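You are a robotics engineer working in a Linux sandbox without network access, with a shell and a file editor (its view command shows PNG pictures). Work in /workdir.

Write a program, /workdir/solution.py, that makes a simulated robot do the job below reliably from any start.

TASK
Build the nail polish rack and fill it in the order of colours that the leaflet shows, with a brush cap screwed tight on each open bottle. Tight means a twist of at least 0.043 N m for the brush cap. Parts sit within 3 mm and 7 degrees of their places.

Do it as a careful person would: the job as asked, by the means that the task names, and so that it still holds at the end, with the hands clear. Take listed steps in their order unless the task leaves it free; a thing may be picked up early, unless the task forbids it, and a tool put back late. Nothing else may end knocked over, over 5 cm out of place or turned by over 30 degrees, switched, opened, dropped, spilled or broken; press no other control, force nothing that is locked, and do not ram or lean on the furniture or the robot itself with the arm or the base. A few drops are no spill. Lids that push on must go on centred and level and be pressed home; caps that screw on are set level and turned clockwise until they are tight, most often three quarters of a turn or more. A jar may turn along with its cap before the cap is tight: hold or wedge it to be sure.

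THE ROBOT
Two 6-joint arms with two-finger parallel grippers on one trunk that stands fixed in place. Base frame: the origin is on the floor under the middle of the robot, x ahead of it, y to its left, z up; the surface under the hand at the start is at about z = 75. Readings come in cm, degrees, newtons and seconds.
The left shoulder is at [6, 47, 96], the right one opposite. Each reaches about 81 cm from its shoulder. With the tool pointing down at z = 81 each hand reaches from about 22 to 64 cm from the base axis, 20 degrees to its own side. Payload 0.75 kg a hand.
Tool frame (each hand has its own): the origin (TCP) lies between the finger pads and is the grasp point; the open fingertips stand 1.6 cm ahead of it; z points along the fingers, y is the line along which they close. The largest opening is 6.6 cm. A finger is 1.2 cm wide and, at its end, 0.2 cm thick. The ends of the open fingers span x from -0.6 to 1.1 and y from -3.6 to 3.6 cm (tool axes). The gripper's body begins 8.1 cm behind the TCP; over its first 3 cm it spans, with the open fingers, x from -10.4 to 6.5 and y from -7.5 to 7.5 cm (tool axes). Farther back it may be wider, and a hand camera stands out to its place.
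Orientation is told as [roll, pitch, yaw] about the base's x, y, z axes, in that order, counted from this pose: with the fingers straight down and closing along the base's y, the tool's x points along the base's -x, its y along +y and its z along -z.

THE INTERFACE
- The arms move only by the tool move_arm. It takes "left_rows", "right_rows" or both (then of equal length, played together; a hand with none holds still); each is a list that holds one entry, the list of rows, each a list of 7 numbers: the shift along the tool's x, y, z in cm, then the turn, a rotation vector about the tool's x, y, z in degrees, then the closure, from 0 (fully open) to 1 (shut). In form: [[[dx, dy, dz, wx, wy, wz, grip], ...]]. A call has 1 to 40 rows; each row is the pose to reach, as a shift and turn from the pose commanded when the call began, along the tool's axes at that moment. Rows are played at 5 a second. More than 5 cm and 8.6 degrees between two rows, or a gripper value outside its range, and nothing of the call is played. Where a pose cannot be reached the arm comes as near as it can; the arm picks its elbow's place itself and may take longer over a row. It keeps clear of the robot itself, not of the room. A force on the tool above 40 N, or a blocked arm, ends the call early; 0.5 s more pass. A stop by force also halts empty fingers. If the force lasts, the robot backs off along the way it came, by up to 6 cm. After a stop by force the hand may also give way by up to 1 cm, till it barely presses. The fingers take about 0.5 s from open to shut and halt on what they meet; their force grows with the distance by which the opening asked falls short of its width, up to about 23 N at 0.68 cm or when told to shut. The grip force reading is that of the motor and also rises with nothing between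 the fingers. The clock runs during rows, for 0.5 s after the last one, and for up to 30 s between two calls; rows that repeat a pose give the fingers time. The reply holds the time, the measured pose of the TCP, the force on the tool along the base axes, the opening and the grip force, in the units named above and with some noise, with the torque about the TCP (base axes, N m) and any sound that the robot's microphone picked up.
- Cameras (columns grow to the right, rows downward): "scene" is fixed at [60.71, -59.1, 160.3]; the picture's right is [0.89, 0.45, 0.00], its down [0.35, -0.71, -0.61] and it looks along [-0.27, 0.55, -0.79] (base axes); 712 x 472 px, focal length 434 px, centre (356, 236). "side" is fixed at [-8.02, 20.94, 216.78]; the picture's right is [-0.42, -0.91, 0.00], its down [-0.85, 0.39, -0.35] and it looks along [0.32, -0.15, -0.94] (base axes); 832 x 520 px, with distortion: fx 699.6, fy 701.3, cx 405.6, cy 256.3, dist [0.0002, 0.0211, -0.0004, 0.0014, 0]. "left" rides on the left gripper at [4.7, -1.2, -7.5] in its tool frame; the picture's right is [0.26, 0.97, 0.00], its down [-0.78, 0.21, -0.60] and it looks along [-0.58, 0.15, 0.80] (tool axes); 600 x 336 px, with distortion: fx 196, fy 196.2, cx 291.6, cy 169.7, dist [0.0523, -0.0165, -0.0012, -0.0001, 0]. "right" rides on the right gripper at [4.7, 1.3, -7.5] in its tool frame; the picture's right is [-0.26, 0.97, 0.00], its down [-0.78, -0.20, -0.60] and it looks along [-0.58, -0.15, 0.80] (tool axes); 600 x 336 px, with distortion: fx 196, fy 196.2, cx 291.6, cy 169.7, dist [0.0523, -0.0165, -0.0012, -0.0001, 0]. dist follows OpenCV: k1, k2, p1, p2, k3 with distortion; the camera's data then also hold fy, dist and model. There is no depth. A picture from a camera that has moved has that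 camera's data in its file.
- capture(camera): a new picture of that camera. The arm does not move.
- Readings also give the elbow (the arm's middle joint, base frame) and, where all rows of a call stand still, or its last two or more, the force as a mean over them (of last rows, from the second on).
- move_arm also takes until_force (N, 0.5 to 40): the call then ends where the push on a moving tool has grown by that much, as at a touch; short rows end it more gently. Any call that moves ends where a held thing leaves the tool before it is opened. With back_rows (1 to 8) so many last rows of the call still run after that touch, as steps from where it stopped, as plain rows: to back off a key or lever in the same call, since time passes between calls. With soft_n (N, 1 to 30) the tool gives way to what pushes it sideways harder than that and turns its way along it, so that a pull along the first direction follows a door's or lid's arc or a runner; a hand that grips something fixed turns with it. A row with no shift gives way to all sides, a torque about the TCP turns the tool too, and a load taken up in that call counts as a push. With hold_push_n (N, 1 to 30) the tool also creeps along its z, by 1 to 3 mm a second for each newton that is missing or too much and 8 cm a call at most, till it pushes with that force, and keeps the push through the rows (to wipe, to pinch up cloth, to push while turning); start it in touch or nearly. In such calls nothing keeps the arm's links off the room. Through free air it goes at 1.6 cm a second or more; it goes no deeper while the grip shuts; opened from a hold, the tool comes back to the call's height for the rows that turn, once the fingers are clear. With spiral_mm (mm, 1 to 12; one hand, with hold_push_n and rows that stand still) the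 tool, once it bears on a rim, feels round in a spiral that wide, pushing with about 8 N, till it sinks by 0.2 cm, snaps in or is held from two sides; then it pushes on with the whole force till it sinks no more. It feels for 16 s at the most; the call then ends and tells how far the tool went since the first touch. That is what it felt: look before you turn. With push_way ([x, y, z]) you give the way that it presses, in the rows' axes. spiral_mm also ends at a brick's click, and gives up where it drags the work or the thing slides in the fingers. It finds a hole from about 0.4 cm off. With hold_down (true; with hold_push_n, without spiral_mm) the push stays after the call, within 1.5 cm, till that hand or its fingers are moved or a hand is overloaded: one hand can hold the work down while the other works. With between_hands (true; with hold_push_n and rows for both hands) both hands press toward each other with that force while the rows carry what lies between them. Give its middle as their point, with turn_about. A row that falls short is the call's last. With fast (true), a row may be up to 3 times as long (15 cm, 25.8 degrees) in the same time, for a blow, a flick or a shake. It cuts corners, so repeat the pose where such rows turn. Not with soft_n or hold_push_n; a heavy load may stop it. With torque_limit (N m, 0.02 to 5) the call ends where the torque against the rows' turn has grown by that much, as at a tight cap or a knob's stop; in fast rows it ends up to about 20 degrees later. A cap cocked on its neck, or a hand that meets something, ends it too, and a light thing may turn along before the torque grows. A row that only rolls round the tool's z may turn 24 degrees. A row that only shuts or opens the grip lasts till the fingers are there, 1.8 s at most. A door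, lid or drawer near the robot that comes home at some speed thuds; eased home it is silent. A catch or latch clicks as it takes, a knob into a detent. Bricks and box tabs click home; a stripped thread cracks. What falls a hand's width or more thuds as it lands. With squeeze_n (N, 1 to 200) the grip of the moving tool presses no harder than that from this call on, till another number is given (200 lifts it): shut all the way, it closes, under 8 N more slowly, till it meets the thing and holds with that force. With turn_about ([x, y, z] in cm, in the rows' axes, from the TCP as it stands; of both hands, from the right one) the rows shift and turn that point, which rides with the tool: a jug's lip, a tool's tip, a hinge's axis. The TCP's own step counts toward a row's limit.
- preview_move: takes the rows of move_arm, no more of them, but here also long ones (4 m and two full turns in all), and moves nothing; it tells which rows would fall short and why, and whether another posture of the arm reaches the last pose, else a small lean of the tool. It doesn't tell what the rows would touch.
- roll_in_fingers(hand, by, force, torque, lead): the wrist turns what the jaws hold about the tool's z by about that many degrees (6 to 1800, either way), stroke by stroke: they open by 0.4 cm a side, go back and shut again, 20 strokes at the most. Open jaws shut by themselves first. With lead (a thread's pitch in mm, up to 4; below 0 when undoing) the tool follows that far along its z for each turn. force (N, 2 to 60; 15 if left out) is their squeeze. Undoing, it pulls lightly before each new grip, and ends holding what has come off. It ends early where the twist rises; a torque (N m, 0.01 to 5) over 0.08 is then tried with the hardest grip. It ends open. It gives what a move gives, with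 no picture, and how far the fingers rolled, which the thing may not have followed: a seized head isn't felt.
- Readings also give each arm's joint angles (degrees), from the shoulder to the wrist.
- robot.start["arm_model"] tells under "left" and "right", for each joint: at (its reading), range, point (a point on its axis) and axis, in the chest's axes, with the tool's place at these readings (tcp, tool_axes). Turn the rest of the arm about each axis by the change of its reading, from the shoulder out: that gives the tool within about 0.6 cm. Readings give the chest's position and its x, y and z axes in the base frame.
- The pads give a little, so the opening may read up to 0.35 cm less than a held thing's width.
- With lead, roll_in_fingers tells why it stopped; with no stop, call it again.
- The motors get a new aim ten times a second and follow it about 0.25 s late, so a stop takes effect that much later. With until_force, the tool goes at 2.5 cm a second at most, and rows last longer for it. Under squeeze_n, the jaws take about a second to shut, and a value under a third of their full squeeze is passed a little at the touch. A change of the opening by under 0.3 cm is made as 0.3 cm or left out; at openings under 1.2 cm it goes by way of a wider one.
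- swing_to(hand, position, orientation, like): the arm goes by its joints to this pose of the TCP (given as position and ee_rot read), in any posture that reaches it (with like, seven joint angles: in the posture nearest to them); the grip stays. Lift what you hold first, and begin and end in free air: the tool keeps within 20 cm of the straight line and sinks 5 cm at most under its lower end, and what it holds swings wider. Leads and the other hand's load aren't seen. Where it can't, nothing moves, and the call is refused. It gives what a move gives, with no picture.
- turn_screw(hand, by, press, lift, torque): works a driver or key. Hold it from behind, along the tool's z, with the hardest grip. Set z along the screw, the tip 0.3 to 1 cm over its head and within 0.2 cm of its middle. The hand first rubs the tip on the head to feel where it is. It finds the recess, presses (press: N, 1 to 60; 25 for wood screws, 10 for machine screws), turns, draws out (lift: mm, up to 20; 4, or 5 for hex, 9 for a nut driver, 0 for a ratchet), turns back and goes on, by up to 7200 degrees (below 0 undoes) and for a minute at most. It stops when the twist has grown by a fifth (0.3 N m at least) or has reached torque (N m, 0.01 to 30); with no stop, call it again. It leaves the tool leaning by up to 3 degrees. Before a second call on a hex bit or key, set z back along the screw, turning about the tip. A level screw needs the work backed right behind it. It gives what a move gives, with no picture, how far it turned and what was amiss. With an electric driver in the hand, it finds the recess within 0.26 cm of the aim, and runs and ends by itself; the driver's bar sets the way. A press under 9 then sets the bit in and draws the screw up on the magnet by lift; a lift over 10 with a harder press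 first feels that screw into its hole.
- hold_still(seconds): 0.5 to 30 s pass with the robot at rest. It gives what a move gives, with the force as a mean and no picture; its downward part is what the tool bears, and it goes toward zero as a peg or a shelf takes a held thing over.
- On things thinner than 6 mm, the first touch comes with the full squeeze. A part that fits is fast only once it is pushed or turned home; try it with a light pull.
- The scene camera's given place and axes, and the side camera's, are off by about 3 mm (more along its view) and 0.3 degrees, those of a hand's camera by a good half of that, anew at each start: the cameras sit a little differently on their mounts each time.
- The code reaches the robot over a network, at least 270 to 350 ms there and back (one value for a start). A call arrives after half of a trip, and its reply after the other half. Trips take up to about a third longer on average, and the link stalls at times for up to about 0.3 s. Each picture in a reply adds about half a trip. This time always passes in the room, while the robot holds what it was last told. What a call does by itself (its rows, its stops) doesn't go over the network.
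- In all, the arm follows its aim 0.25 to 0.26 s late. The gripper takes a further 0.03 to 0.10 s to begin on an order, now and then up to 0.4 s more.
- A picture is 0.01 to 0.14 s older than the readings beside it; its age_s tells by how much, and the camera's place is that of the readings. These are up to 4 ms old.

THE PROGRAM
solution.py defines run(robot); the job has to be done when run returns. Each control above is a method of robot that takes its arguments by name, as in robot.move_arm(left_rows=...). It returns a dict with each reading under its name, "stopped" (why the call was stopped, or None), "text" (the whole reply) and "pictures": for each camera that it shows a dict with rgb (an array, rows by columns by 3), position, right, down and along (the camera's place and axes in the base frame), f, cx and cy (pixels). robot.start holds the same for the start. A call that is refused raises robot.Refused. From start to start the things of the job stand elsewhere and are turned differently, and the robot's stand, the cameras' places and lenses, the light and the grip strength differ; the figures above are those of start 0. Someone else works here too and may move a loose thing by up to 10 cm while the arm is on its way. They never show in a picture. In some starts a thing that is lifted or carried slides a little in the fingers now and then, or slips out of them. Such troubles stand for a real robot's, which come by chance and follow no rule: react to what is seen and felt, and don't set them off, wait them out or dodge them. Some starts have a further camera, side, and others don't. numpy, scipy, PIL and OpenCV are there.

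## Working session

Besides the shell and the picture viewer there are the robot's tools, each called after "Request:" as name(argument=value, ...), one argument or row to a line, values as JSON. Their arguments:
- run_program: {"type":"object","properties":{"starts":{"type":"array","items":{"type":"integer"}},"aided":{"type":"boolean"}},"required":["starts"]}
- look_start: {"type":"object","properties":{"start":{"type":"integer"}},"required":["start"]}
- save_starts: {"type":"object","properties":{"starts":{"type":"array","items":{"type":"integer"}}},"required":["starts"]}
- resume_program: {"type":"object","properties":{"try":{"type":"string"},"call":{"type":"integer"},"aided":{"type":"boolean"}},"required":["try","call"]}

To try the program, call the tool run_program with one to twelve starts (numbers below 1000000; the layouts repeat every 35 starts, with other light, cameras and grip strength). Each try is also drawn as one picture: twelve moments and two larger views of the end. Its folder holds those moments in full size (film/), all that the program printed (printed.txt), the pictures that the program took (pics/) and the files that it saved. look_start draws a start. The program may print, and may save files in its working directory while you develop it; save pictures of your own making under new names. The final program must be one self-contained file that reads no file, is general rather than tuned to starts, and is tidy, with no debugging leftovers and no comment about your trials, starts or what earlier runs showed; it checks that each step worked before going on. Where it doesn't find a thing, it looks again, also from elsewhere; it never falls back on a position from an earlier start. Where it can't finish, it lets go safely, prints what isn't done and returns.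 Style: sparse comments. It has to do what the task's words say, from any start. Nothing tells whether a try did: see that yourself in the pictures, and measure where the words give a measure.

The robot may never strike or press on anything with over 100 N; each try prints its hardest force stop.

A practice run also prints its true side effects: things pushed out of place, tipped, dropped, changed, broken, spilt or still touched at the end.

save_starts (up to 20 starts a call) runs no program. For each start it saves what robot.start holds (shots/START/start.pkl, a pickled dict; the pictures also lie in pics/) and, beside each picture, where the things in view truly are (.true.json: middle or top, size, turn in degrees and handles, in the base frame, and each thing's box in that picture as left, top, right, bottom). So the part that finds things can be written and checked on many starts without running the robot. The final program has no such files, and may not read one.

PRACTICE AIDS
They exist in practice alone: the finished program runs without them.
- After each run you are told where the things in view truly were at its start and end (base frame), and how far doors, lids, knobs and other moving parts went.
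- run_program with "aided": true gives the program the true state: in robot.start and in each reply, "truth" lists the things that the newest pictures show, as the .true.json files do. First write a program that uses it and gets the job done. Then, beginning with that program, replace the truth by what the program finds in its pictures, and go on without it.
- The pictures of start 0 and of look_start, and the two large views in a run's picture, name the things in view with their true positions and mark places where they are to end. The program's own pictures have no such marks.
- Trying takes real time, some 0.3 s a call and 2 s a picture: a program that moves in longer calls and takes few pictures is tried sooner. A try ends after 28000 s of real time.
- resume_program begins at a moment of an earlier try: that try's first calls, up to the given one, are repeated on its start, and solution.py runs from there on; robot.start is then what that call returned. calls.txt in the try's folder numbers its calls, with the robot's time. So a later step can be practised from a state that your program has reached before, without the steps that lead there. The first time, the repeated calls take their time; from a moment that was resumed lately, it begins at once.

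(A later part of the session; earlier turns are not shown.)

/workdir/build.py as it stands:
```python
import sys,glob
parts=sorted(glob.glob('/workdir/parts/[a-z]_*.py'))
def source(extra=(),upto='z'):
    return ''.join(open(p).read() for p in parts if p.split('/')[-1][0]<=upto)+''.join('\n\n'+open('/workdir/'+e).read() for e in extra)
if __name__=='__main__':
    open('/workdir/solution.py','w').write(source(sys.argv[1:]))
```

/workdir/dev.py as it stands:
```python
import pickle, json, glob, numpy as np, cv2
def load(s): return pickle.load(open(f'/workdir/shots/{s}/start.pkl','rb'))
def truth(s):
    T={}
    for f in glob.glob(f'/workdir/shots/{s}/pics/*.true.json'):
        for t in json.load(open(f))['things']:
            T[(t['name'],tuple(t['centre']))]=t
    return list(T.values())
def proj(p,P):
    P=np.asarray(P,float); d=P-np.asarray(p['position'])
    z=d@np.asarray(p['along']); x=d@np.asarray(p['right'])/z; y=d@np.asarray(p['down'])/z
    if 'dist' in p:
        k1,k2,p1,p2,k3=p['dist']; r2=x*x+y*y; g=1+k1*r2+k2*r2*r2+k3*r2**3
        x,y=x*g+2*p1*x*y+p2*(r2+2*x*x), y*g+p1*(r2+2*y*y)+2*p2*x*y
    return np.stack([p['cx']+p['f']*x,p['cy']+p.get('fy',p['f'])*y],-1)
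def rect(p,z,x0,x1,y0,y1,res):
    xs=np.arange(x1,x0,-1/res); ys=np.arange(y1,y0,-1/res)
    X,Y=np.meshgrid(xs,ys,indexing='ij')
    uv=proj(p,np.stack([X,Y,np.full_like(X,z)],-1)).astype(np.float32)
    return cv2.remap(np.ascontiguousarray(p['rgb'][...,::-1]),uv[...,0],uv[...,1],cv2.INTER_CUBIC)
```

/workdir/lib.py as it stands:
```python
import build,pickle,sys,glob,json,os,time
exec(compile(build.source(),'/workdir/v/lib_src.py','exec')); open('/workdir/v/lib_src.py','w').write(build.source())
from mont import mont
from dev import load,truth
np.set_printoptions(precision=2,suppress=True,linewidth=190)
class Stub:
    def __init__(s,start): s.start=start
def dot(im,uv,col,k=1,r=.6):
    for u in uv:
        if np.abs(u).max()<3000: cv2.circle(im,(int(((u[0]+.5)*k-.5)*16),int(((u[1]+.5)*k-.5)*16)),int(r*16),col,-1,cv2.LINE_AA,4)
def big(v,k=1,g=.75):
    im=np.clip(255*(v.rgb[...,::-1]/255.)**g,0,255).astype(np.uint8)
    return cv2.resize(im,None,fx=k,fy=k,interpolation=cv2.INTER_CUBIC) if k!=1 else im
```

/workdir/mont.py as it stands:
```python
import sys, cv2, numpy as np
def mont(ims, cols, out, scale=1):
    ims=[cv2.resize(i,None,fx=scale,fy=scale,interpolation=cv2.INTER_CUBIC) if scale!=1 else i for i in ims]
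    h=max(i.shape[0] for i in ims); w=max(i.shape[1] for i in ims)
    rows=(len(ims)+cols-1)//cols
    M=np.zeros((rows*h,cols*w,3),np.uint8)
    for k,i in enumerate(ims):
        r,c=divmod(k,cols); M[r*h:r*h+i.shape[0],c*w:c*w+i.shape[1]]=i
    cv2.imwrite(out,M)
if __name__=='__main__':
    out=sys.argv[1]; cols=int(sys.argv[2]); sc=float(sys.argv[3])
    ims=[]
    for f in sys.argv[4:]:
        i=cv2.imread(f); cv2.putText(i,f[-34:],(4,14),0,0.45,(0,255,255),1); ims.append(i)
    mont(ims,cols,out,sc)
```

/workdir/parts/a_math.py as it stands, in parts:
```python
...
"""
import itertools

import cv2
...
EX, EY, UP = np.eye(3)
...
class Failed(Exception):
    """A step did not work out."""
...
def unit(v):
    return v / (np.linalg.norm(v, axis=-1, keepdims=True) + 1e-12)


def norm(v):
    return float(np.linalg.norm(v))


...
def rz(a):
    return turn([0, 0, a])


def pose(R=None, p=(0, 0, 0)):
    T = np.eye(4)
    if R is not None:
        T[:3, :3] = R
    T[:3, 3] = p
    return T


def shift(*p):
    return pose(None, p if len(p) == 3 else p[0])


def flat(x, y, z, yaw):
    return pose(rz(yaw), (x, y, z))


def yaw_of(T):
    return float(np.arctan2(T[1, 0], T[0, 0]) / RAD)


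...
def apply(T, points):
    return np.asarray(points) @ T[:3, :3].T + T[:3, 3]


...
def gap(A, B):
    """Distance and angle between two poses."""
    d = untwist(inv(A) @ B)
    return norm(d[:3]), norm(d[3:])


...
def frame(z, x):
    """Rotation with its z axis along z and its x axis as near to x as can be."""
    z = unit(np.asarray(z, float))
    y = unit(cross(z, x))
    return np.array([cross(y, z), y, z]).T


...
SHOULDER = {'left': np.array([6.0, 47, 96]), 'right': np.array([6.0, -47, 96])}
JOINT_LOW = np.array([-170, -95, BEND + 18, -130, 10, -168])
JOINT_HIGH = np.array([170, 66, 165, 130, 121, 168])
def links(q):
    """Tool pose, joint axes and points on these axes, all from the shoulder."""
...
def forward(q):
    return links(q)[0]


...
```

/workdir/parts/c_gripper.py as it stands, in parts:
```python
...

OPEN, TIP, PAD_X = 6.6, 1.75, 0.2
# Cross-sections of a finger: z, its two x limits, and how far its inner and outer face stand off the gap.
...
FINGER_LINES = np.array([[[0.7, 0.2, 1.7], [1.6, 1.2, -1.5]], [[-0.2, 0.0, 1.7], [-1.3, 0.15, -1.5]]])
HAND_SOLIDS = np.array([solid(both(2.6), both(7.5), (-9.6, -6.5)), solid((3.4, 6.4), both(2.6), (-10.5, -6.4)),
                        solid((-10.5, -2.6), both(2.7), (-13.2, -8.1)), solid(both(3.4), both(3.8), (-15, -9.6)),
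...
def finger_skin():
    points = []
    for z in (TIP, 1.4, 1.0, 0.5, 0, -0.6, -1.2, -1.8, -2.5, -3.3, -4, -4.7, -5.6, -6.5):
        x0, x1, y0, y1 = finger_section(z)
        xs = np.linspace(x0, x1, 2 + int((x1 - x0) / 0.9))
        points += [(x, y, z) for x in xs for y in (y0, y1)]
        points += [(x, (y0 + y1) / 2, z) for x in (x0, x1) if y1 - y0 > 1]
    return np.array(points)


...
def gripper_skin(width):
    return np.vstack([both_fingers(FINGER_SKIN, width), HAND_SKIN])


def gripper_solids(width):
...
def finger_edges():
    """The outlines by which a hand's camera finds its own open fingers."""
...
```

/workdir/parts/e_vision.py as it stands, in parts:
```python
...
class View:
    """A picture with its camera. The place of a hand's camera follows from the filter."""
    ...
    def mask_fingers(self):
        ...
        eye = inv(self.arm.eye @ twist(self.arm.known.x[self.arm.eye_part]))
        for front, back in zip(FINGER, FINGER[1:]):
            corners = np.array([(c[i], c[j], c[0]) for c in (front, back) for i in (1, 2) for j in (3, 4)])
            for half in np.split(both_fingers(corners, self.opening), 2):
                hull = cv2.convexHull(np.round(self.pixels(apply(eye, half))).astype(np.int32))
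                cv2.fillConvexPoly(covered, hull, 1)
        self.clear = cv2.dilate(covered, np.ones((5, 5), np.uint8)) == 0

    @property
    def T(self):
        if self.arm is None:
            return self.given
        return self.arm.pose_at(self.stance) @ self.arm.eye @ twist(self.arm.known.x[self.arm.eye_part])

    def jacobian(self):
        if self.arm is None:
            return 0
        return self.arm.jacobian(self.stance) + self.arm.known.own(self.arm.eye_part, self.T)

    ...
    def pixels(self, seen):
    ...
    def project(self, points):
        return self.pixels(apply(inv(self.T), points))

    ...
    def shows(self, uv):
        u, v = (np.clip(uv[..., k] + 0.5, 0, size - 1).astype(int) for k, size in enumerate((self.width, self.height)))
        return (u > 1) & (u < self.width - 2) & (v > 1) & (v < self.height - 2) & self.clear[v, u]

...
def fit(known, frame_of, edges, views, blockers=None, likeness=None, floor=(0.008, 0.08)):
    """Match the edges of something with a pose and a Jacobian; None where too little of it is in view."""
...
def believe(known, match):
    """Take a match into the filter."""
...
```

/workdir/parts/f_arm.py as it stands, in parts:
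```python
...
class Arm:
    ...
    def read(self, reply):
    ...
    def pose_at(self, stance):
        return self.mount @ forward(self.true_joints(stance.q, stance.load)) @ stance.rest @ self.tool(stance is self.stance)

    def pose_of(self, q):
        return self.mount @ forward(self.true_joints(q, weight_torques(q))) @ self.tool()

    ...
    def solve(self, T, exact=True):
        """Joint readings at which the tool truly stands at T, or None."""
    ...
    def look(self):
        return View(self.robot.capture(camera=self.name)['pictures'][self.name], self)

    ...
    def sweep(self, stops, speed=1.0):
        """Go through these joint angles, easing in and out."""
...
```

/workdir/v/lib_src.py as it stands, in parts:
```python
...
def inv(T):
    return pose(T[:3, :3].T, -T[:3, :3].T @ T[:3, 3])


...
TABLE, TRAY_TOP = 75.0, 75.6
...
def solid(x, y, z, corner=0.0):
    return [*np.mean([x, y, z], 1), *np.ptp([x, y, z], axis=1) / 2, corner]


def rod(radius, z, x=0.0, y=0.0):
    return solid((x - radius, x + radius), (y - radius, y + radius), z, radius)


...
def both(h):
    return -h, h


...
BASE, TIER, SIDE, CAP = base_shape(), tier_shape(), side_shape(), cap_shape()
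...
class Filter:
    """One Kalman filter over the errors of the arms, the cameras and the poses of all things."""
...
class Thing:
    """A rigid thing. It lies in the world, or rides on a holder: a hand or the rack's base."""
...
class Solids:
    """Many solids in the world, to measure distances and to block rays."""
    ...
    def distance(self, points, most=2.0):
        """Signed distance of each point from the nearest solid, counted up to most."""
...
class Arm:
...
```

View /workdir/v/a.png

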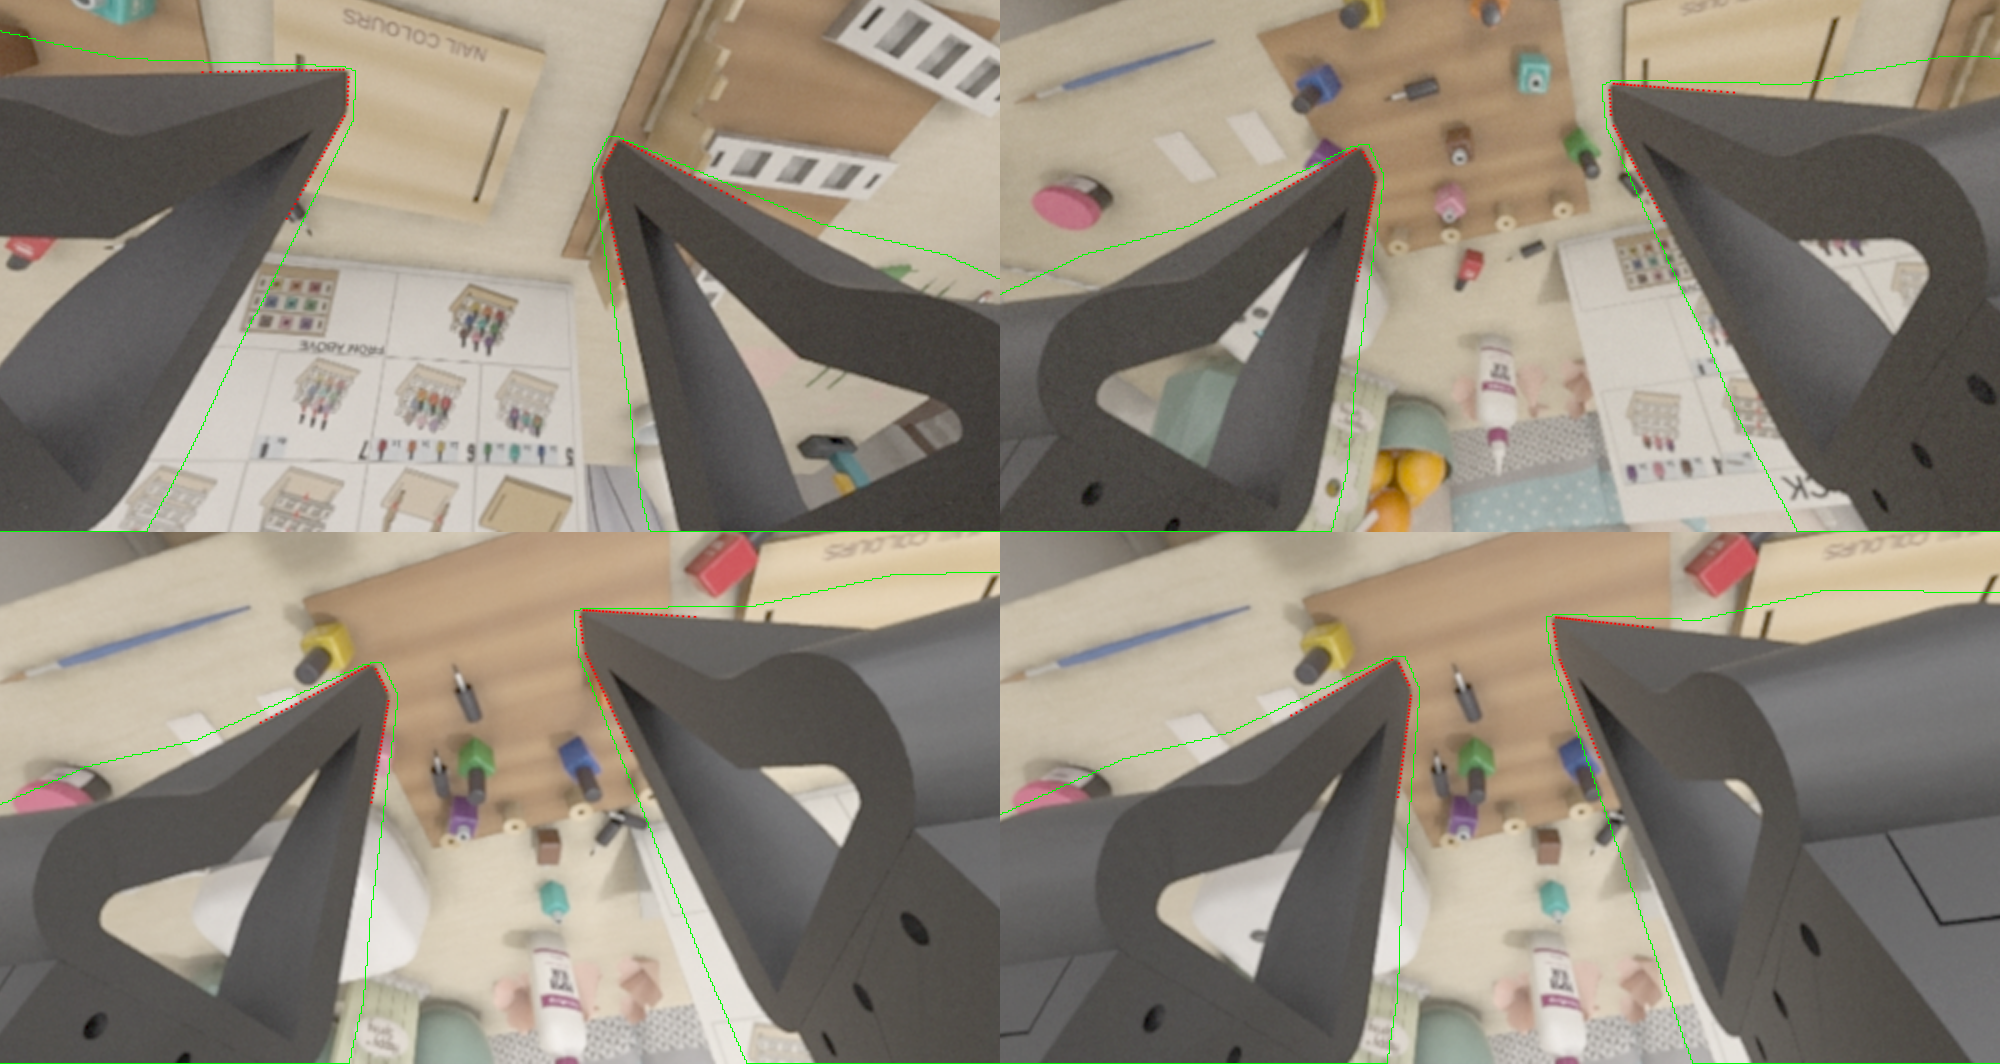

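```bash
cd /workdir && python3 - <<'E'
s=open('parts/c_gripper.py').read()
a=s.index('OPEN, TIP'); b=s.index('HAND_SOLIDS =')
s=s[:a]+'''OPEN, TIP, PAD_X = 6.6, 1.65, 0.3
# Cross-sections of a finger: z, its two x limits, and how far its inner and outer face stand off the gap.
FINGER = np.array([[TIP, -0.2, 0.85, 0.0, 0.2], [-1.5, -1.25, 1.5, 0.2, 1.45], [-3.4, -1.9, 1.9, 0.35, 2.3],
                   [-4.6, -2.3, 2.6, 0.4, 2.7], [-6.5, -2.6, 2.7, 0.4, 3.0]])
FINGER_LINES = np.array([[[0.85, 0.03, TIP], [1.48, 1.43, -1.5]], [[-0.17, 0.01, TIP], [-1.22, 0.28, -1.5]]])
'''+s[b:]
s=s.replace("(TIP, 1.4, 1.0, 0.5, 0, -0.6, -1.2, -1.8, -2.5, -3.3, -4, -4.7, -5.6, -6.5)","(TIP, 1.3, 0.9, 0.4, -0.2, -0.8, -1.5, -2.1, -2.7, -3.4, -4, -4.6, -5.5, -6.5)")
open('parts/c_gripper.py','w').write(s)
E
cat > parts/g_world.py <<'E'


# ---------------------------------------------------------------- the room, and ways through it

ROOM = np.array([solid((15, 140), both(120), (TABLE - 20, TABLE)), solid((-40, 18), both(62), (70, 83.2))])
PARKED = {'left': np.array([8.0, -20, 115, 0, 80, 0]), 'right': np.array([-8.0, -20, 115, 0, 80, 0])}


def limb(a, b, radius):
    return pose(frame(b - a, UP + 0.01 * EY), a), np.array([rod(radius, (-radius, norm(b - a) + radius))])


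def joint_room(q):
    """Degrees left to the nearest limit."""
    return -np.inf if q is None else min((q - JOINT_LOW).min(), (JOINT_HIGH - q).min())


class World:
    def __init__(self, robot):
        self.robot, self.known = robot, Filter()
        self.arms = {name: Arm(robot, self.known, name) for name in SHOULDER}
        self.things, self.fixtures = [], [(pose(), ROOM)]

    def add(self, kind, shape, T, spread, colour=None):
        self.things.append(Thing(self.known, kind, shape, T, spread, colour))
        return self.things[-1]

    def all(self, kind):
        return [t for t in self.things if t.kind == kind]

    def other(self, arm):
        return next(a for a in self.arms.values() if a is not arm)

    def body_of(self, arm, stance=None, width=None):
        stance = stance or arm.stance
        shoulder, _, elbow, wrist = apply(arm.mount, links(stance.q)[2][:4])
        return [(arm.pose_at(stance), gripper_solids(arm.width if width is None else width)),
                limb(shoulder, elbow, 4.5), limb(elbow, wrist, 3.5)]

    def obstacles(self, arm=None, without=()):
        placed = self.fixtures + [(t.T, t.shape.solids) for t in self.things if t not in without]
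        return Solids(placed + (self.body_of(self.other(arm)) if arm else []))

    def blockers(self, view):
        placed = [(t.T, t.shape.solids) for t in self.things if t.kind != 'tray'] + self.fixtures[1:]
        if view.arm is None or view.stance is view.arm.stance:
            placed += [part for arm in self.arms.values() if arm is not view.arm for part in self.body_of(arm)]
        return Solids(placed or self.fixtures)

    def arm_skin(self, arm, q, tool_points):
        T, _, points = links(q)
        forearm = points[2] + np.linspace(0, 1, 7)[:, None] * (points[3] - points[2])
        forearm = (forearm[:, None] + 3.5 * np.vstack([np.eye(3), -np.eye(3)])).reshape(-1, 3)
        return np.vstack([apply(arm.pose_of(q), tool_points), apply(arm.mount, forearm)])

    def raised(self, arm, q, height):
        T = arm.pose_of(q)
        home = unit((SHOULDER[arm.name] - T[:3, 3]) * (1, 1, 0))
        for inward in (0, 0.15, 0.4, 0.8, 1.5):
            found = arm.solve(shift(height * (UP + inward * home)) @ T)
            if joint_room(found) > -4:
                return found
        return q - np.array([0, 1.2 * height, 0, 0, 0, 0])

    def route(self, arm, goal):
        """Joint angles to go through so that the arm and what it holds stay clear of everything."""
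        solids = self.obstacles(arm, [arm.held])
        points = gripper_skin(arm.width)[::2]
        if arm.held:
            points = np.vstack([points, apply(arm.held.local, arm.held.shape.skin)])

        def room(q):
            return solids.distance(self.arm_skin(arm, q, points), 3.0).min()

        ends = [(arm.pose_of(q)[:3, 3], min(room(q), 2.5) - 0.25) for q in (arm.q, goal)]

        def shortfall(a, b):
            far, turned = gap(forward(a), forward(b))
            worst = 0.0
            for s in np.linspace(0, 1, int(max(far / 1.5, turned / 8, np.abs(b - a).max() / 8)) + 3)[1:]:
                q = a + (b - a) * s
                at = arm.pose_of(q)[:3, 3]
                worst = max(worst, min(2.5, *(least + 0.25 * norm(at - p) for p, least in ends)) - room(q))
            return worst

        low, high = sorted(p[2] for p, _ in ends)
        best = (np.inf, None)
        for level in (None, low + 3, high + 3, high + 6, high + 10, high + 15, high + 22, high + 30):
            stops = [arm.q, goal]
            if level is not None:
                stops[1:1] = [self.raised(arm, q, max(level - p[2], 0)) for q, (p, _) in zip(stops, ends)]
            worst = max(shortfall(a, b) for a, b in zip(stops, stops[1:]))
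            if worst < best[0]:
                best = (worst, stops[1:])
            if worst == 0:
                break
        if best[0] > 1.5:
            raise Failed('no free way')
        return best[1]

    def go(self, arm, goal, speed=1.0):
        q = goal if goal.ndim == 1 else arm.solve(goal)
        if joint_room(q) < -5:
            raise Failed('a pose is out of reach')
        if np.abs(q - arm.q).max() > 0.3 and arm.sweep(self.route(arm, q), speed)['stopped']:
            raise Failed('the arm was stopped on its way')

    def park(self, arm):
        if np.abs(arm.q - PARKED[arm.name]).max() > 6:
            self.go(arm, PARKED[arm.name])

    def viewpoint(self, arm, target, distance, direction, roll=0.0, room=3.0):
        """Joint angles that put the arm's camera at a distance and direction from a point, or None."""
        ray = -unit(np.asarray(direction, float))
        away = unit((target - SHOULDER[arm.name]) * (1, 1, 0))
        aim = frame(unit(np.array([-0.45, -0.14 * np.sign(arm.eye[1, 3]), 1])), -EX)
        R = frame(ray, away + 0.3 * UP) @ rz(roll) @ aim.T
        q = arm.solve(pose(R, target - distance * ray - R @ arm.eye[:3, 3]))
        if joint_room(q) < 0:
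            return None
        skin = self.arm_skin(arm, q, gripper_skin(arm.width))
        return q if self.obstacles(arm, [arm.held]).distance(skin, room + 1).min() > room else None

    def find_fingers(self, arm, view):
        """Refine where the camera sits on the hand."""
        match = fit(self.known, arm, finger_edges(), [View.unmasked(view)])
        if match and match.support > 0.6:
            believe(self.known, match)
            view.mask_fingers()
        return match

    def track(self, thing, views, least=0.5):
        match = fit(self.known, thing, thing.shape.edges, views, self.blockers)
        if match and match.support > least and match.total > 15 and match.surprise < 45:
            believe(self.known, match)
            match.taken = True
        elif match:
            match.taken = False
        return match
E
python3 - <<'E'
s=open('/workdir/parts/e_vision.py').read()
s=s.replace('''    @property
    def T(self):
        if self.arm is None:''','''    def unmasked(self):
        twin = copy.copy(self)
        twin.clear, twin.cache = np.ones_like(self.clear), {}
        return twin

    @property
    def T(self):
        if self.arm is None:''')
open('/workdir/parts/e_vision.py','w').write(s)
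s=open('/workdir/parts/a_math.py').read().replace("import itertools\n","import copy\nimport itertools\n"); open('/workdir/parts/a_math.py','w').write(s)
E
cat > src/x1.py <<'E'
import pickle
np.set_printoptions(precision=2,suppress=True,linewidth=190)
def tpose(t): return flat(*t['centre'],t['yaw'])
def run(robot):
    W=World(robot); tr=robot.start['truth']; get=lambda n:[t for t in tr if t['name']==n]
    log=open('log.txt','w'); VS=[]
    B=get('polish rack base')[0]
    base=W.add('base',BASE,flat(*B['centre'][:2],75.75,B['yaw']),(.3,.3,.02,.03,.03,1))
    for t in get('pocket tier'): W.add('tier',TIER,tpose(t),(.2,.2,.2,3,3,1))
    for t in get('stepped side'): W.add('side',SIDE,tpose(t),(.2,.2,.1,1,1,1))
    for t in get('polish bottle'): W.fixtures.append((shift(t['centre']),np.array([rod(3,(-3,4))])))
    W.fixtures.append((shift(base.at[0]+17,base.at[1],75),np.array([solid((0,20),both(24),(0,28))])))
    def see(arm,q,tag):
        if q is None: return
        try: W.go(arm,q)
        except Failed as e: print(tag,e); return
        v=arm.look(); o=[]
        if len([x for x in VS if x[1].arm is arm])<3: m=W.find_fingers(arm,v); o.append('fing %.2f'%m.support)
        for t in [base]+W.all('tier'):
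            m=W.track(t,[v])
            if m: o.append('%s b%.1f n%d s%.2f x%.0f%s'%(t.kind,m.blur,m.total,m.support,m.surprise,'' if m.taken else ' NO'))
        print(tag,arm.name,arm.q.round(),(arm.q-q).round(1),*o,file=log,flush=True); v.cache={}; VS.append((tag,v,v.T,dict(arm.__dict__,robot=None,known=None,stance=None)['joints']))
    for a in W.arms.values(): a.sweep([W.raised(a,a.q,6),PARKED[a.name]])
    for h,a in W.arms.items():
        sy=1 if h=='left' else -1; home=lambda p,k:UP+k*unit((SHOULDER[h]-p)*(1,1,0))
        tray=base.at+(0,sy*30,0)
        for p,d,k,rolls in((base.at,32,.5,(0,70,140)),((base.at+tray)/2,30,0,(120,40,-50,-130)),(base.at,24,.8,(-100,-30)),(tray,28,0,(-40,40,130)),(tray+(12,0,0),26,0,(180,60,-60))):
            for r in rolls: see(a,W.viewpoint(a,p,d,home(p,k),r),'cal')
        if h=='left':
            for t in W.all('side')[:1]:
                for d in((0,1,.7),(0,-1,.7),(.5,-1,.8),(.5,1,.8),(-.5,1,1),(0,.3,1)):
                    for r in(180,0,90,-90):
                        q=W.viewpoint(a,t.at,17,d,r,2)
                        if q is not None: see(a,q,'side'); break
            t=min(W.all('tier'),key=lambda t:abs(t.at[0]-45))
            for d in((0,0,1),(.6,0,1),(-.6,0,1),(0,.6,1),(0,-.6,1)):
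                for r in(0,90,-90,180):
                    q=W.viewpoint(a,t.at,14,d,r,1.5)
                    if q is not None: see(a,q,'tier'); break
        else:
            for t in get('polish bottle')+get('brush cap'):
                p=np.array(t['centre'])
                for d in((0,0,1),(-.7,-.4,1)):
                    for r in(0,90,-90,180):
                        q=W.viewpoint(a,p,15.5,d,r,1)
                        if q is not None: see(a,q,'bottle'); break
        W.park(a)
    for t in W.things: print(t.kind,t.at,round(yaw_of(t.T),1),file=log)
    for a in W.arms.values(): print(a.known.x[a.part],a.known.x[a.eye_part],file=log); a.robot=None
    W.robot=None
    pickle.dump((W.known.x,W.known.P,{k:v for k,v in robot.start.items()},[(tag,v.arm.name,dict(rgb=v.rgb,f=v.focal[0],fy=v.focal[1],cx=v.centre[0]+.5,cy=v.centre[1]+.5,dist=v.lens,position=v.given[:3,3],right=v.given[:3,0],along=v.given[:3,2]),T,j) for tag,v,T,j in VS]),open('views.pkl','wb'))
E
python3 build.py src/x1.py && python3 -c "
from lib import *
W=World(Stub(load(0)))
for a in W.arms.values(): print(a.pose_of(PARKED[a.name])); t=time.time(); print(W.route(a,PARKED[a.name]),time.time()-t); print(W.viewpoint(a,np.array([45,0,76.]),30,(0,0,1)))
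"
```

```text
[[ -0.99  -0.14   0.09  32.7 ]
 [ -0.14   0.99   0.01  50.75]
 [ -0.09   0.    -1.   103.72]
 [  0.     0.     0.     1.  ]]
[array([  8., -20., 115.,   0.,  80.,   0.])] 0.016907691955566406
None
[[ -0.99   0.14   0.09  32.7 ]
 [  0.14   0.99  -0.01 -50.75]
 [ -0.09   0.    -1.   103.72]
 [  0.     0.     0.     1.  ]]
[array([ -8., -20., 115.,   0.,  80.,   0.])] 0.013254404067993164
None
```

Request:
run_program(
  starts=[0,23],
  aided=true,
)

```text
start 0: the program ran to its end; ended at 221 s after 79 calls; force stops 0; side effects: none; picture: runs/007_start0/film.png
truly, at the start (base frame, cm): polish rack base middle [45.8, 4.4, 75.7], turned -94.0 degrees; stepped side middle [36.7, 26.3, 80.1], turned -89.0 degrees; stepped side middle [51.9, 26.5, 80.1], turned -89.0 degrees; pocket tier middle [32.2, 46.2, 76.4], turned -100.0 degrees; pocket tier middle [43.6, 41.4, 76.4], turned -89.0 degrees; pocket tier middle [61.9, 42.1, 76.3], turned 9.0 degrees; polish bottle middle [64.7, -28.7, 76.3], turned -128.0 degrees; polish bottle middle [32.4, -16.6, 79.1], turned -138.0 degrees; polish bottle middle [29.7, -27.0, 79.1], turned -17.0 degrees; polish bottle middle [48.7, -10.7, 79.1], turned 122.0 degrees; polish bottle middle [39.3, -14.2, 78.0], turned 162.0 degrees; polish bottle middle [34.9, -34.3, 79.1], turned 93.0 degrees; polish bottle middle [42.3, -38.0, 78.0], turned 32.0 degrees; polish bottle middle [51.6, -26.6, 78.0], turned -70.0 degrees; polish bottle middle [44.8, -23.2, 78.0], turned -4.0 degrees; brush cap middle [57.3, -4.9, 75.9], turned 126.0 degrees
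truly, at the end (base frame, cm): polish rack base middle [45.8, 4.4, 75.7], turned -94.0 degrees; stepped side middle [36.7, 26.3, 80.1], turned -89.0 degrees; stepped side middle [51.9, 26.5, 80.1], turned -89.0 degrees; pocket tier middle [32.2, 46.2, 76.4], turned -100.0 degrees; pocket tier middle [43.6, 41.4, 76.4], turned -89.0 degrees; pocket tier middle [61.9, 42.1, 76.3], turned 9.0 degrees; polish bottle middle [64.7, -28.7, 76.3], turned -128.0 degrees; polish bottle middle [32.4, -16.6, 79.1], turned -138.0 degrees; polish bottle middle [29.7, -27.0, 79.1], turned -17.0 degrees; polish bottle middle [48.7, -10.7, 79.1], turned 122.0 degrees; polish bottle middle [39.3, -14.2, 78.0], turned 162.0 degrees; polish bottle middle [34.9, -34.3, 79.1], turned 93.0 degrees; polish bottle middle [42.3, -38.0, 78.0], turned 32.0 degrees; polish bottle middle [51.6, -26.6, 78.0], turned -70.0 degrees; polish bottle middle [44.8, -23.2, 78.0], turned -4.0 degrees; brush cap middle [57.3, -4.9, 75.9], turned 126.0 degrees

start 23: the program ran to its end; ended at 242 s after 90 calls; force stops 0; side effects: none; picture: runs/007_start23/film.png
truly, at the start (base frame, cm): polish rack base middle [42.1, 7.0, 75.7], turned -3.0 degrees; stepped side middle [36.9, 24.5, 80.1], turned -90.0 degrees; stepped side middle [52.1, 24.5, 80.1], turned -90.0 degrees; pocket tier middle [35.0, 39.5, 76.4], turned -90.0 degrees; pocket tier middle [41.5, 45.8, 76.4], turned -96.0 degrees; pocket tier middle [54.7, 43.0, 76.4], turned -142.0 degrees; polish bottle middle [49.6, -11.0, 79.1], turned -75.0 degrees; polish bottle middle [44.6, -12.4, 79.1], turned 176.0 degrees; polish bottle middle [42.7, -19.5, 79.1], turned 156.0 degrees; polish bottle middle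 [65.1, -23.9, 76.3], turned 166.0 degrees; polish bottle middle [32.4, -31.5, 78.0], turned 25.0 degrees; polish bottle middle [31.6, -43.0, 76.3], turned -26.0 degrees; polish bottle middle [26.5, -25.2, 76.3], turned -81.0 degrees; polish bottle middle [39.7, -13.1, 78.0], turned -43.0 degrees; polish bottle middle [34.3, -11.6, 78.0], turned -21.0 degrees; brush cap middle [59.2, -7.6, 75.9], turned 142.0 degrees
truly, at the end (base frame, cm): polish rack base middle [42.1, 7.0, 75.7], turned -3.0 degrees; stepped side middle [36.9, 24.5, 80.1], turned -90.0 degrees; stepped side middle [52.1, 24.5, 80.1], turned -90.0 degrees; pocket tier middle [35.0, 39.5, 76.4], turned -90.0 degrees; pocket tier middle [41.5, 45.8, 76.4], turned -96.0 degrees; pocket tier middle [54.7, 43.0, 76.4], turned -142.0 degrees; polish bottle middle [49.6, -11.0, 79.1], turned -75.0 degrees; polish bottle middle [44.6, -12.4, 79.1], turned 176.0 degrees; polish bottle middle [42.7, -19.5, 79.1], turned 156.0 degrees; polish bottle middle [65.1, -23.9, 76.3], turned 166.0 degrees; polish bottle middle [32.4, -31.5, 78.0], turned 25.0 degrees; polish bottle middle [31.6, -43.0, 76.3], turned -26.0 degrees; polish bottle middle [26.5, -25.2, 76.3], turned -81.0 degrees; polish bottle middle [39.7, -13.1, 78.0], turned -43.0 degrees; polish bottle middle [34.3, -11.6, 78.0], turned -21.0 degrees; brush cap middle [59.2, -7.6, 75.9], turned 142.0 degrees
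```

```bash
cd /workdir && cut -c1-200 runs/007_start0/log.txt; cat runs/007_start0/printed.txt; tail -n 8 runs/007_start23/log.txt
```

```text
cal left [-43.  25.  72.  -8.  80.   5.] [ 0.  -0.6  0.7  0.5 -0.6 -0. ] fing 0.99 base b18.4 n150 s0.85 x3
cal left [-56.  21.  82.  21.  69.  46.] [-0.   0.5 -0.6  0.   0.3  0. ] fing 0.97 base b3.8 n168 s0.89 x4
cal left [-61.   7. 112.  52.  36.  81.] [-0.2  0.3 -0.3  0.3  0.1  0.1] fing 0.93 base b1.8 n162 s0.87 x1 tier b6.6 n28 s0.93 x1
cal left [-47.  23.  78.  26.  77.  98.] [ 0.2 -0.6  0.3 -0.1 -0.2  0.1] base b1.6 n103 s0.95 x1 tier b3.5 n139 s0.99 x1 tier b1.0 n118 s1.00 x1
cal left [ -28.   11.   98.  -19.   50. -119.] [-0.1  0.4 -0.2  0.1  0.1  0.1] base b1.6 n112 s0.97 x1 tier b0.8 n99 s0.99 x0 tier b0.3 n121 s0.99 x1 tier b2.3 n43 s1.00 x1
cal left [-38.  22.  99. -32.  42.   1.] [ 0.1 -0.2  0.2  0.3 -0.2 -0.4] base b1.2 n171 s0.76 x0
cal left [ -8.  25.  80. -19.  89. -32.] [ 0.1  0.2 -0.5 -0.2  0.1  0.4] base b1.7 n84 s0.99 x0 tier b1.0 n186 s1.00 x1 tier b0.3 n93 s1.00 x5 tier b0.9 n142 s0.98 x1
cal left [-22.  31.  69.   7. 101.  31.] [-0.1  0.2 -0.3 -0.1  0.2 -0.1] base b1.0 n79 s0.95 x0 tier b0.7 n35 s1.00 x0 tier b0.3 n190 s1.00 x1 tier b0.3 n30 s1.00 x0
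cal left [-32.  10. 104.  28.  63. 100.] [-0.   0.1  0.6  0.4 -0.4 -0.2] base b0.8 n17 s0.86 x0 tier b0.8 n74 s1.00 x0 tier b0.3 n169 s1.00 x0 tier b0.3 n78 s0.87 x0
cal left [-18.  19.  93.  14.  43. 164.] [ 0.  -0.2 -0.3 -0.2  0.3  0.5] base b1.4 n68 s0.78 x0 tier b0.7 n144 s0.99 x0 tier b0.2 n153 s1.00 x1 tier b0.3 n177 s0.90 x1
side left [   6.   20.  151. -107.   59.  -56.] [-0.3  0.5 -0.2 -1.   0.2  1.1] base b1.8 n90 s0.91 x0 tier b1.9 n25 s0.88 x0 tier b0.9 n74 s0.81 x5
side left [-65.  45.  86.  46.  94. 113.] [-0.1  0.3 -0.1 -0.2 -0.3 -0.1] base b3.3 n16 s0.85 x3 tier b0.6 n80 s0.98 x0 tier b0.3 n48 s0.92 x0
side left [-55.  49.  70.  33. 103. 130.] [-0.   0.   0.1 -0.2  0.2  0.1] base b1.5 n15 s0.94 x1 NO tier b0.5 n96 s0.93 x0 tier b0.4 n77 s0.95 x1
side left [  5.  21. 130. -72.  60. -92.] [ 0.1 -0.2 -0.4  0.4  0.1 -0. ] base b0.9 n50 s0.83 x1 tier b1.1 n52 s0.96 x1 tier b0.8 n44 s0.75 x1
side left [ -7.   9. 131. -48.  50.  62.] [-0.1  0.3  0.2  0.1  0.  -0.4] base b0.7 n94 s0.92 x1 tier b1.1 n54 s0.89 x1
side left [ -26.   -5.  143.  -47.   11. -134.] [ 0.2  0.4 -0.2  0.1 -0.2  0.7] base b1.1 n92 s0.81 x1 tier b0.7 n50 s1.00 x1 tier b0.4 n78 s1.00 x1
tier left [-5. 35. 91. -7. 76.  2.] [ 0.3 -0.6  0.3 -0.4 -0.2  0.2] tier b1.9 n15 s0.93 x0 NO tier b1.1 n149 s0.95 x0 tier b0.5 n93 s0.98 x4
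tier left [-17.  48.  74.  15.  95.  84.] [-0.2  0.2  0.  -0.3  0.2 -0.1] tier b1.0 n75 s0.95 x1 tier b0.6 n188 s0.95 x2 tier b0.9 n33 s0.85 x5
tier left [ -7.  14. 124.  -7.  32.   4.] [ 0.3 -0.   0.1  0.  -0.5  0.5] tier b1.1 n166 s0.98 x2 tier b0.4 n117 s0.93 x1
tier left [ -3.  20. 115.  -8.  44. 104.] [-0.   0.1  0.1 -0.1 -0.1  0.2] base b0.8 n92 s0.85 x0 tier b1.4 n50 s0.78 x1 tier b0.5 n158 s0.89 x7 tier b0.6 n108 s1.00 x3
tier left [ -16.   17.  120.   16.   35. -122.] [-0.1 -0.   0.   0.4  0.  -0.5] tier b1.2 n103 s0.99 x3 tier b0.5 n160 s0.94 x6 tier b0.5 n114 s0.99 x5
cal right [49. 44. 40.  7. 94. -3.] [-0.   0.4 -0.4 -0.7  0.   0.1] fing 0.98 base b18.6 n153 s0.87 x0 tier b0.7 n66 s0.88 x0
cal right [41. 27. 77. 34. 62. 40.] [-0.1 -0.2  0.1  0.2 -0.1 -0.4] fing 1.00 base b3.9 n148 s0.90 x0 tier b0.5 n32 s0.96 x0 tier b0.5 n69 s0.94 x0
cal right [ 48.  15. 106.  50.  17.  91.] [ 0.3  0.3 -0.5 -1.2 -0.   1.6] fing 0.97 base b1.9 n154 s0.87 x0
cal right [ 35.  25.  76.  20.  64. 107.] [ 0.1 -0.1 -0.1 -0.  -0.   0.5] base b1.7 n106 s0.85 x0
cal right [  53.   34.   61.  -26.   81. -116.] [-0.1  0.4 -0.7  0.2  0.1 -0.2] base b1.4 n133 s0.87 x0
cal right [ 64.  33.  89. -52.  43. -45.] [-0.2 -0.  -0.2  0.1  0.2 -0.7] base b1.4 n186 s0.88 x0 tier b0.5 n41 s0.98 x1 tier b0.5 n8 s0.55 x0 NO
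cal right [ 55.  38.  68.  -7.  61. -23.] [ 0.1  0.   0.2 -0.1 -0.3 -0.1] base b1.0 n184 s0.88 x0 tier b0.5 n7 s0.89 x0 NO tier b0.3 n13 s0.87 x0 NO tier b0.3 n39 s0.76 x1
cal right [ 32.  43.  49.  -9. 112. -36.] [-0.2  0.4 -0.5  0.1 -0.2 -0.1] base b1.3 n75 s0.99 x0
cal right [19. 33. 65. 18. 99. 32.] [-0.1 -0.1 -0.4 -0.1  0.8  0.3] base b1.5 n96 s0.92 x0
cal right [ 21.   8. 106.  20.  49. 112.] [ 0.3  0.2 -0.   0.3 -0.3  0.1] base b1.5 n11 s0.78 x0 NO
bottle right [ 10.  48.  63.  20.  59. -19.] [-0.  -0.1  0.1 -0.1 -0.1  0. ]
bottle right [ 12.  -3. 142.  27.  33. -36.] [-0.1  0.  -0.2  0.4 -0.1 -0.6]
bottle right [-18.  20. 143.  95.  54. -36.] [-0.4  0.7 -0.   0.2  0.4 -0.8]
bottle right [ 36.  23. 113. -57.  32. -23.] [-0.1  0.1 -0.4  0.5  0.5 -0.4] base b1.4 n44 s1.00 x0
bottle right [ 28.  18. 113.  12.  36. -15.] [ 0.2  0.3  0.1 -0.  -0.3  0. ] base b1.8 n14 s1.00 x0 NO
base [45.83  4.42 75.75] -94.1
tier [32.14 46.21 76.39] -99.8
tier [43.55 41.39 76.44] -89.0
tier [61.87 42.14 76.31] 8.7
side [36.7 26.3 80.1] -89.0
side [51.9 26.5 80.1] -89.0
[ 0.89 -0.01  0.14  0.05 -0.26  0.01  0.12  0.31  0.07 -0.21  2.59  0.73  0.   -0.01  0.02  0.15  0.04  0.    0.   -0.    0.04 -0.08  0.01  2.37] [ 0.05  0.02  0.38  0.24 -0.06 -0.17]
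[-0.11 -0.21 -0.09  0.08  0.26 -0.01 -0.12 -0.46  0.13  0.78 -0.57  0.13  0.    0.01 -0.   -0.05 -0.14  0.   -0.07  0.07 -0.04 -0.06 -0.09  0.4 ] [-0.16 -0.15 -0.43  0.02 -0.2   0.19]
base [42.15  6.95 75.75] -2.9
tier [35.03 39.49 76.42] -90.0
tier [41.54 45.79 76.43] -96.0
tier [54.73 43.01 76.43] -141.9
side [36.9 24.5 80.1] -90.0
side [52.1 24.5 80.1] -90.0
[-0.55  0.16  0.01 -0.12  0.14  0.02  0.21 -0.06 -0.3  -0.94 -1.42  0.28  0.    0.01  0.    0.08  0.03  0.    0.02 -0.01  0.08 -0.16 -0.01  0.43] [-0.04  0.03 -0.03 -0.06  0.09 -0.14]
[-0.15 -0.03 -0.12  0.06  0.38  0.01  0.07 -0.21 -0.47 -0.29 -0.16  0.06  0.    0.   -0.    0.04  0.    0.    0.14 -0.01 -0.01  0.02  0.05  0.32] [ 0.11  0.21 -0.25  0.05 -0.04  0.14]
```

```bash
cd /workdir && cat >> lib.py <<'E'
def views(path):
    x,P,st,L=pickle.load(open(path,'rb')); out=[]
    for tag,h,p,T,j in L:
        v=View(p); v.given=T; v.tag=tag; v.h=h; out.append(v)
    return st,out
def ortho(v,T,xr,yr,res,g=.7):
    """picture of the plane z=0 of frame T; x right, y up"""
    X,Y=np.meshgrid(np.arange(xr[0],xr[1],1/res),np.arange(yr[1],yr[0],-1/res)); uv=v.project(apply(T,np.dstack([X,Y,0*X]))).astype(np.float32)
    return cv2.remap(big(v,1,g),uv,None,cv2.INTER_CUBIC)
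def grid(im,xr,yr,res,step=1):
    for x in np.arange(np.ceil(xr[0]),xr[1],step):
        cv2.putText(im,'%d'%x,(int((x-xr[0])*res)-4,im.shape[0]-3),0,.35,(0,255,255),1)
        for y in np.arange(np.ceil(yr[0]),yr[1],step): cv2.circle(im,(int(round((x-xr[0])*res)),int(round((yr[1]-y)*res))),1,(0,0,255),-1)
    for y in np.arange(np.ceil(yr[0]),yr[1],step): cv2.putText(im,'%d'%y,(1,int((yr[1]-y)*res)+4),0,.35,(0,255,255),1)
    return im
E
cat > t.py <<'E'
from lib import *
st,V=views('runs/007_start0/views.pkl'); ims=[]
TS=flat(36.7,26.3,80.1,-89)
for v in [v for v in V if v.tag=='side']:
    s=np.sign(apply(inv(TS),v.T[:3,3])[0]); T=TS@pose(np.array([EY,UP,EX]).T,(.3*s,0,0))
    ims.append(grid(ortho(v,T,(-8,8),(-5.3,5.2),40),(-8,8),(-5.3,5.2),40))
mont(ims,3,'v/a.png')
E
python3 t.py
```

```text
(no output)
```

View /workdir/v/a.png

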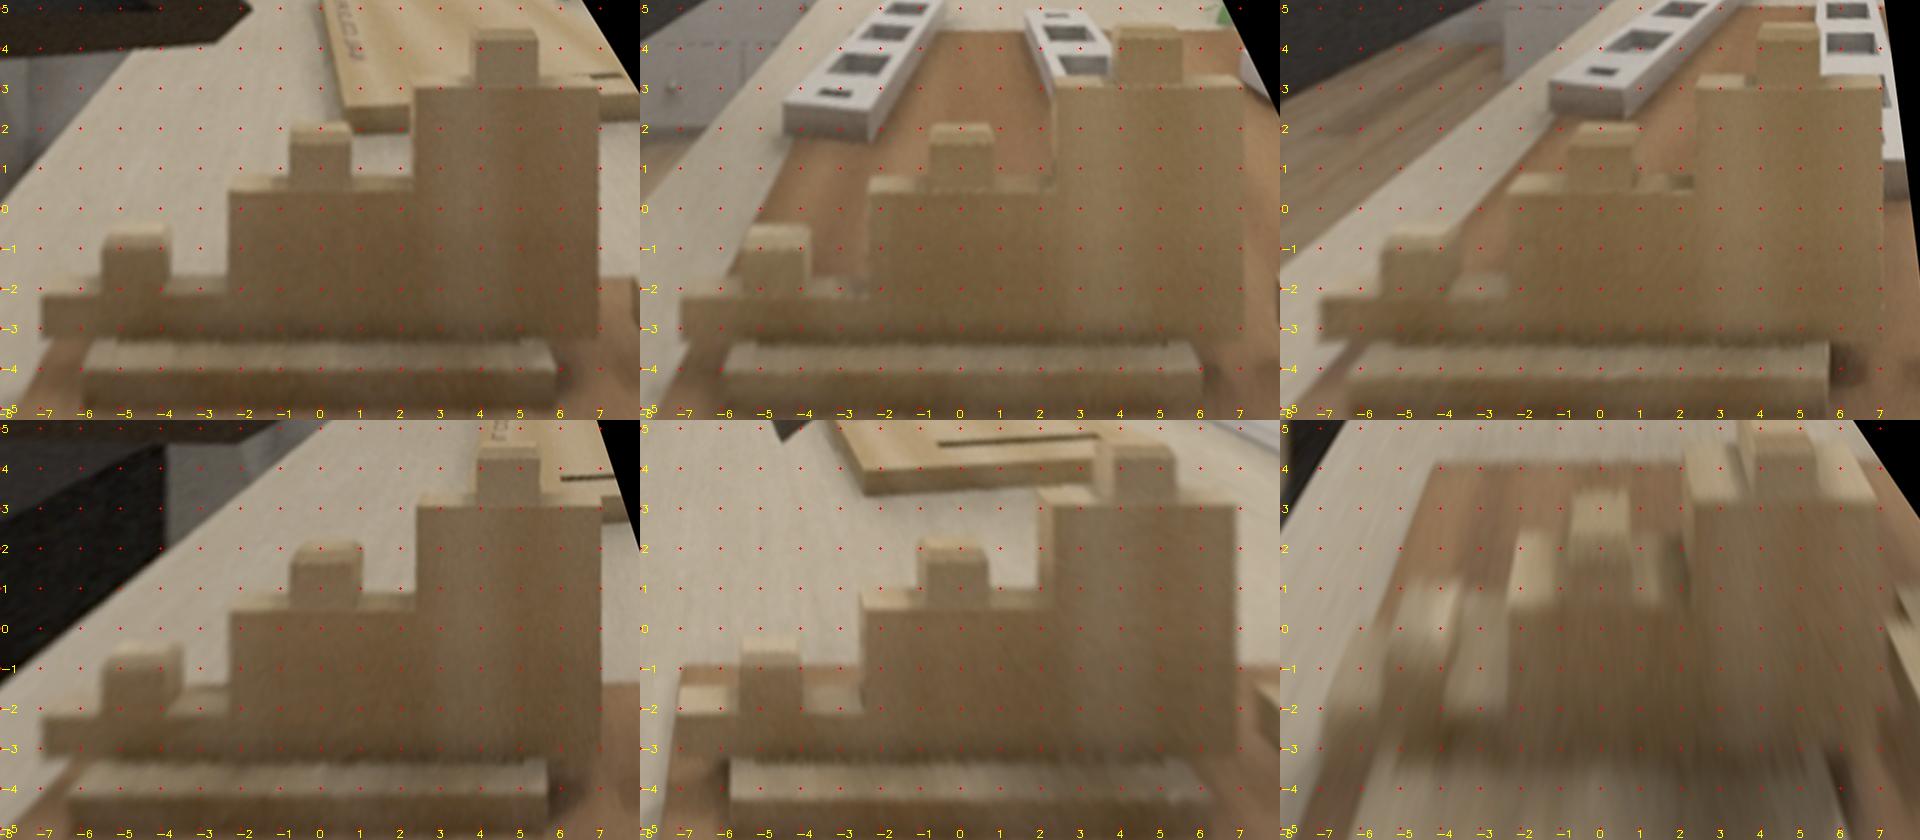

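```bash
cd /workdir && cat > t.py <<'E'
from lib import *
ims=[]
for s in (0,23):
    st,V=views(f'runs/007_start{s}/views.pkl'); a=Arm(Stub(st),Filter(),'left'); b=Arm(Stub(st),Filter(),'right')
    T=flat(0,0,75.6,-90); xr,yr,res=(-62,52),(20,70),16; S=[]
    X,Y=np.meshgrid(np.arange(xr[0],xr[1],1/res),np.arange(yr[1],yr[0],-1/res)); P=apply(T,np.dstack([X,Y,0*X]))
    acc=np.zeros(P.shape); wt=np.zeros(P.shape[:2])+1e-12
    for v in V:
        v.arm={'left':a,'right':b}[v.h]; v.opening=6.6; v.mask_fingers(); v.arm=None
        if v.tag!='cal': continue
        C=apply(inv(v.T),P); uv=v.pixels(C); d=v.T[:3,3]-P; w=v.shows(uv)*(C[...,2]>3)*(d[...,2]/np.linalg.norm(d,axis=2))**30
        acc+=cv2.remap(big(v),uv.astype(np.float32),None,cv2.INTER_LINEAR)*w[...,None]; wt+=w
    ims.append(grid((acc/wt[...,None]).astype(np.uint8),xr,yr,res,2))
mont(ims,1,'v/a.png')
E
python3 t.py
```

```text
(no output)
```

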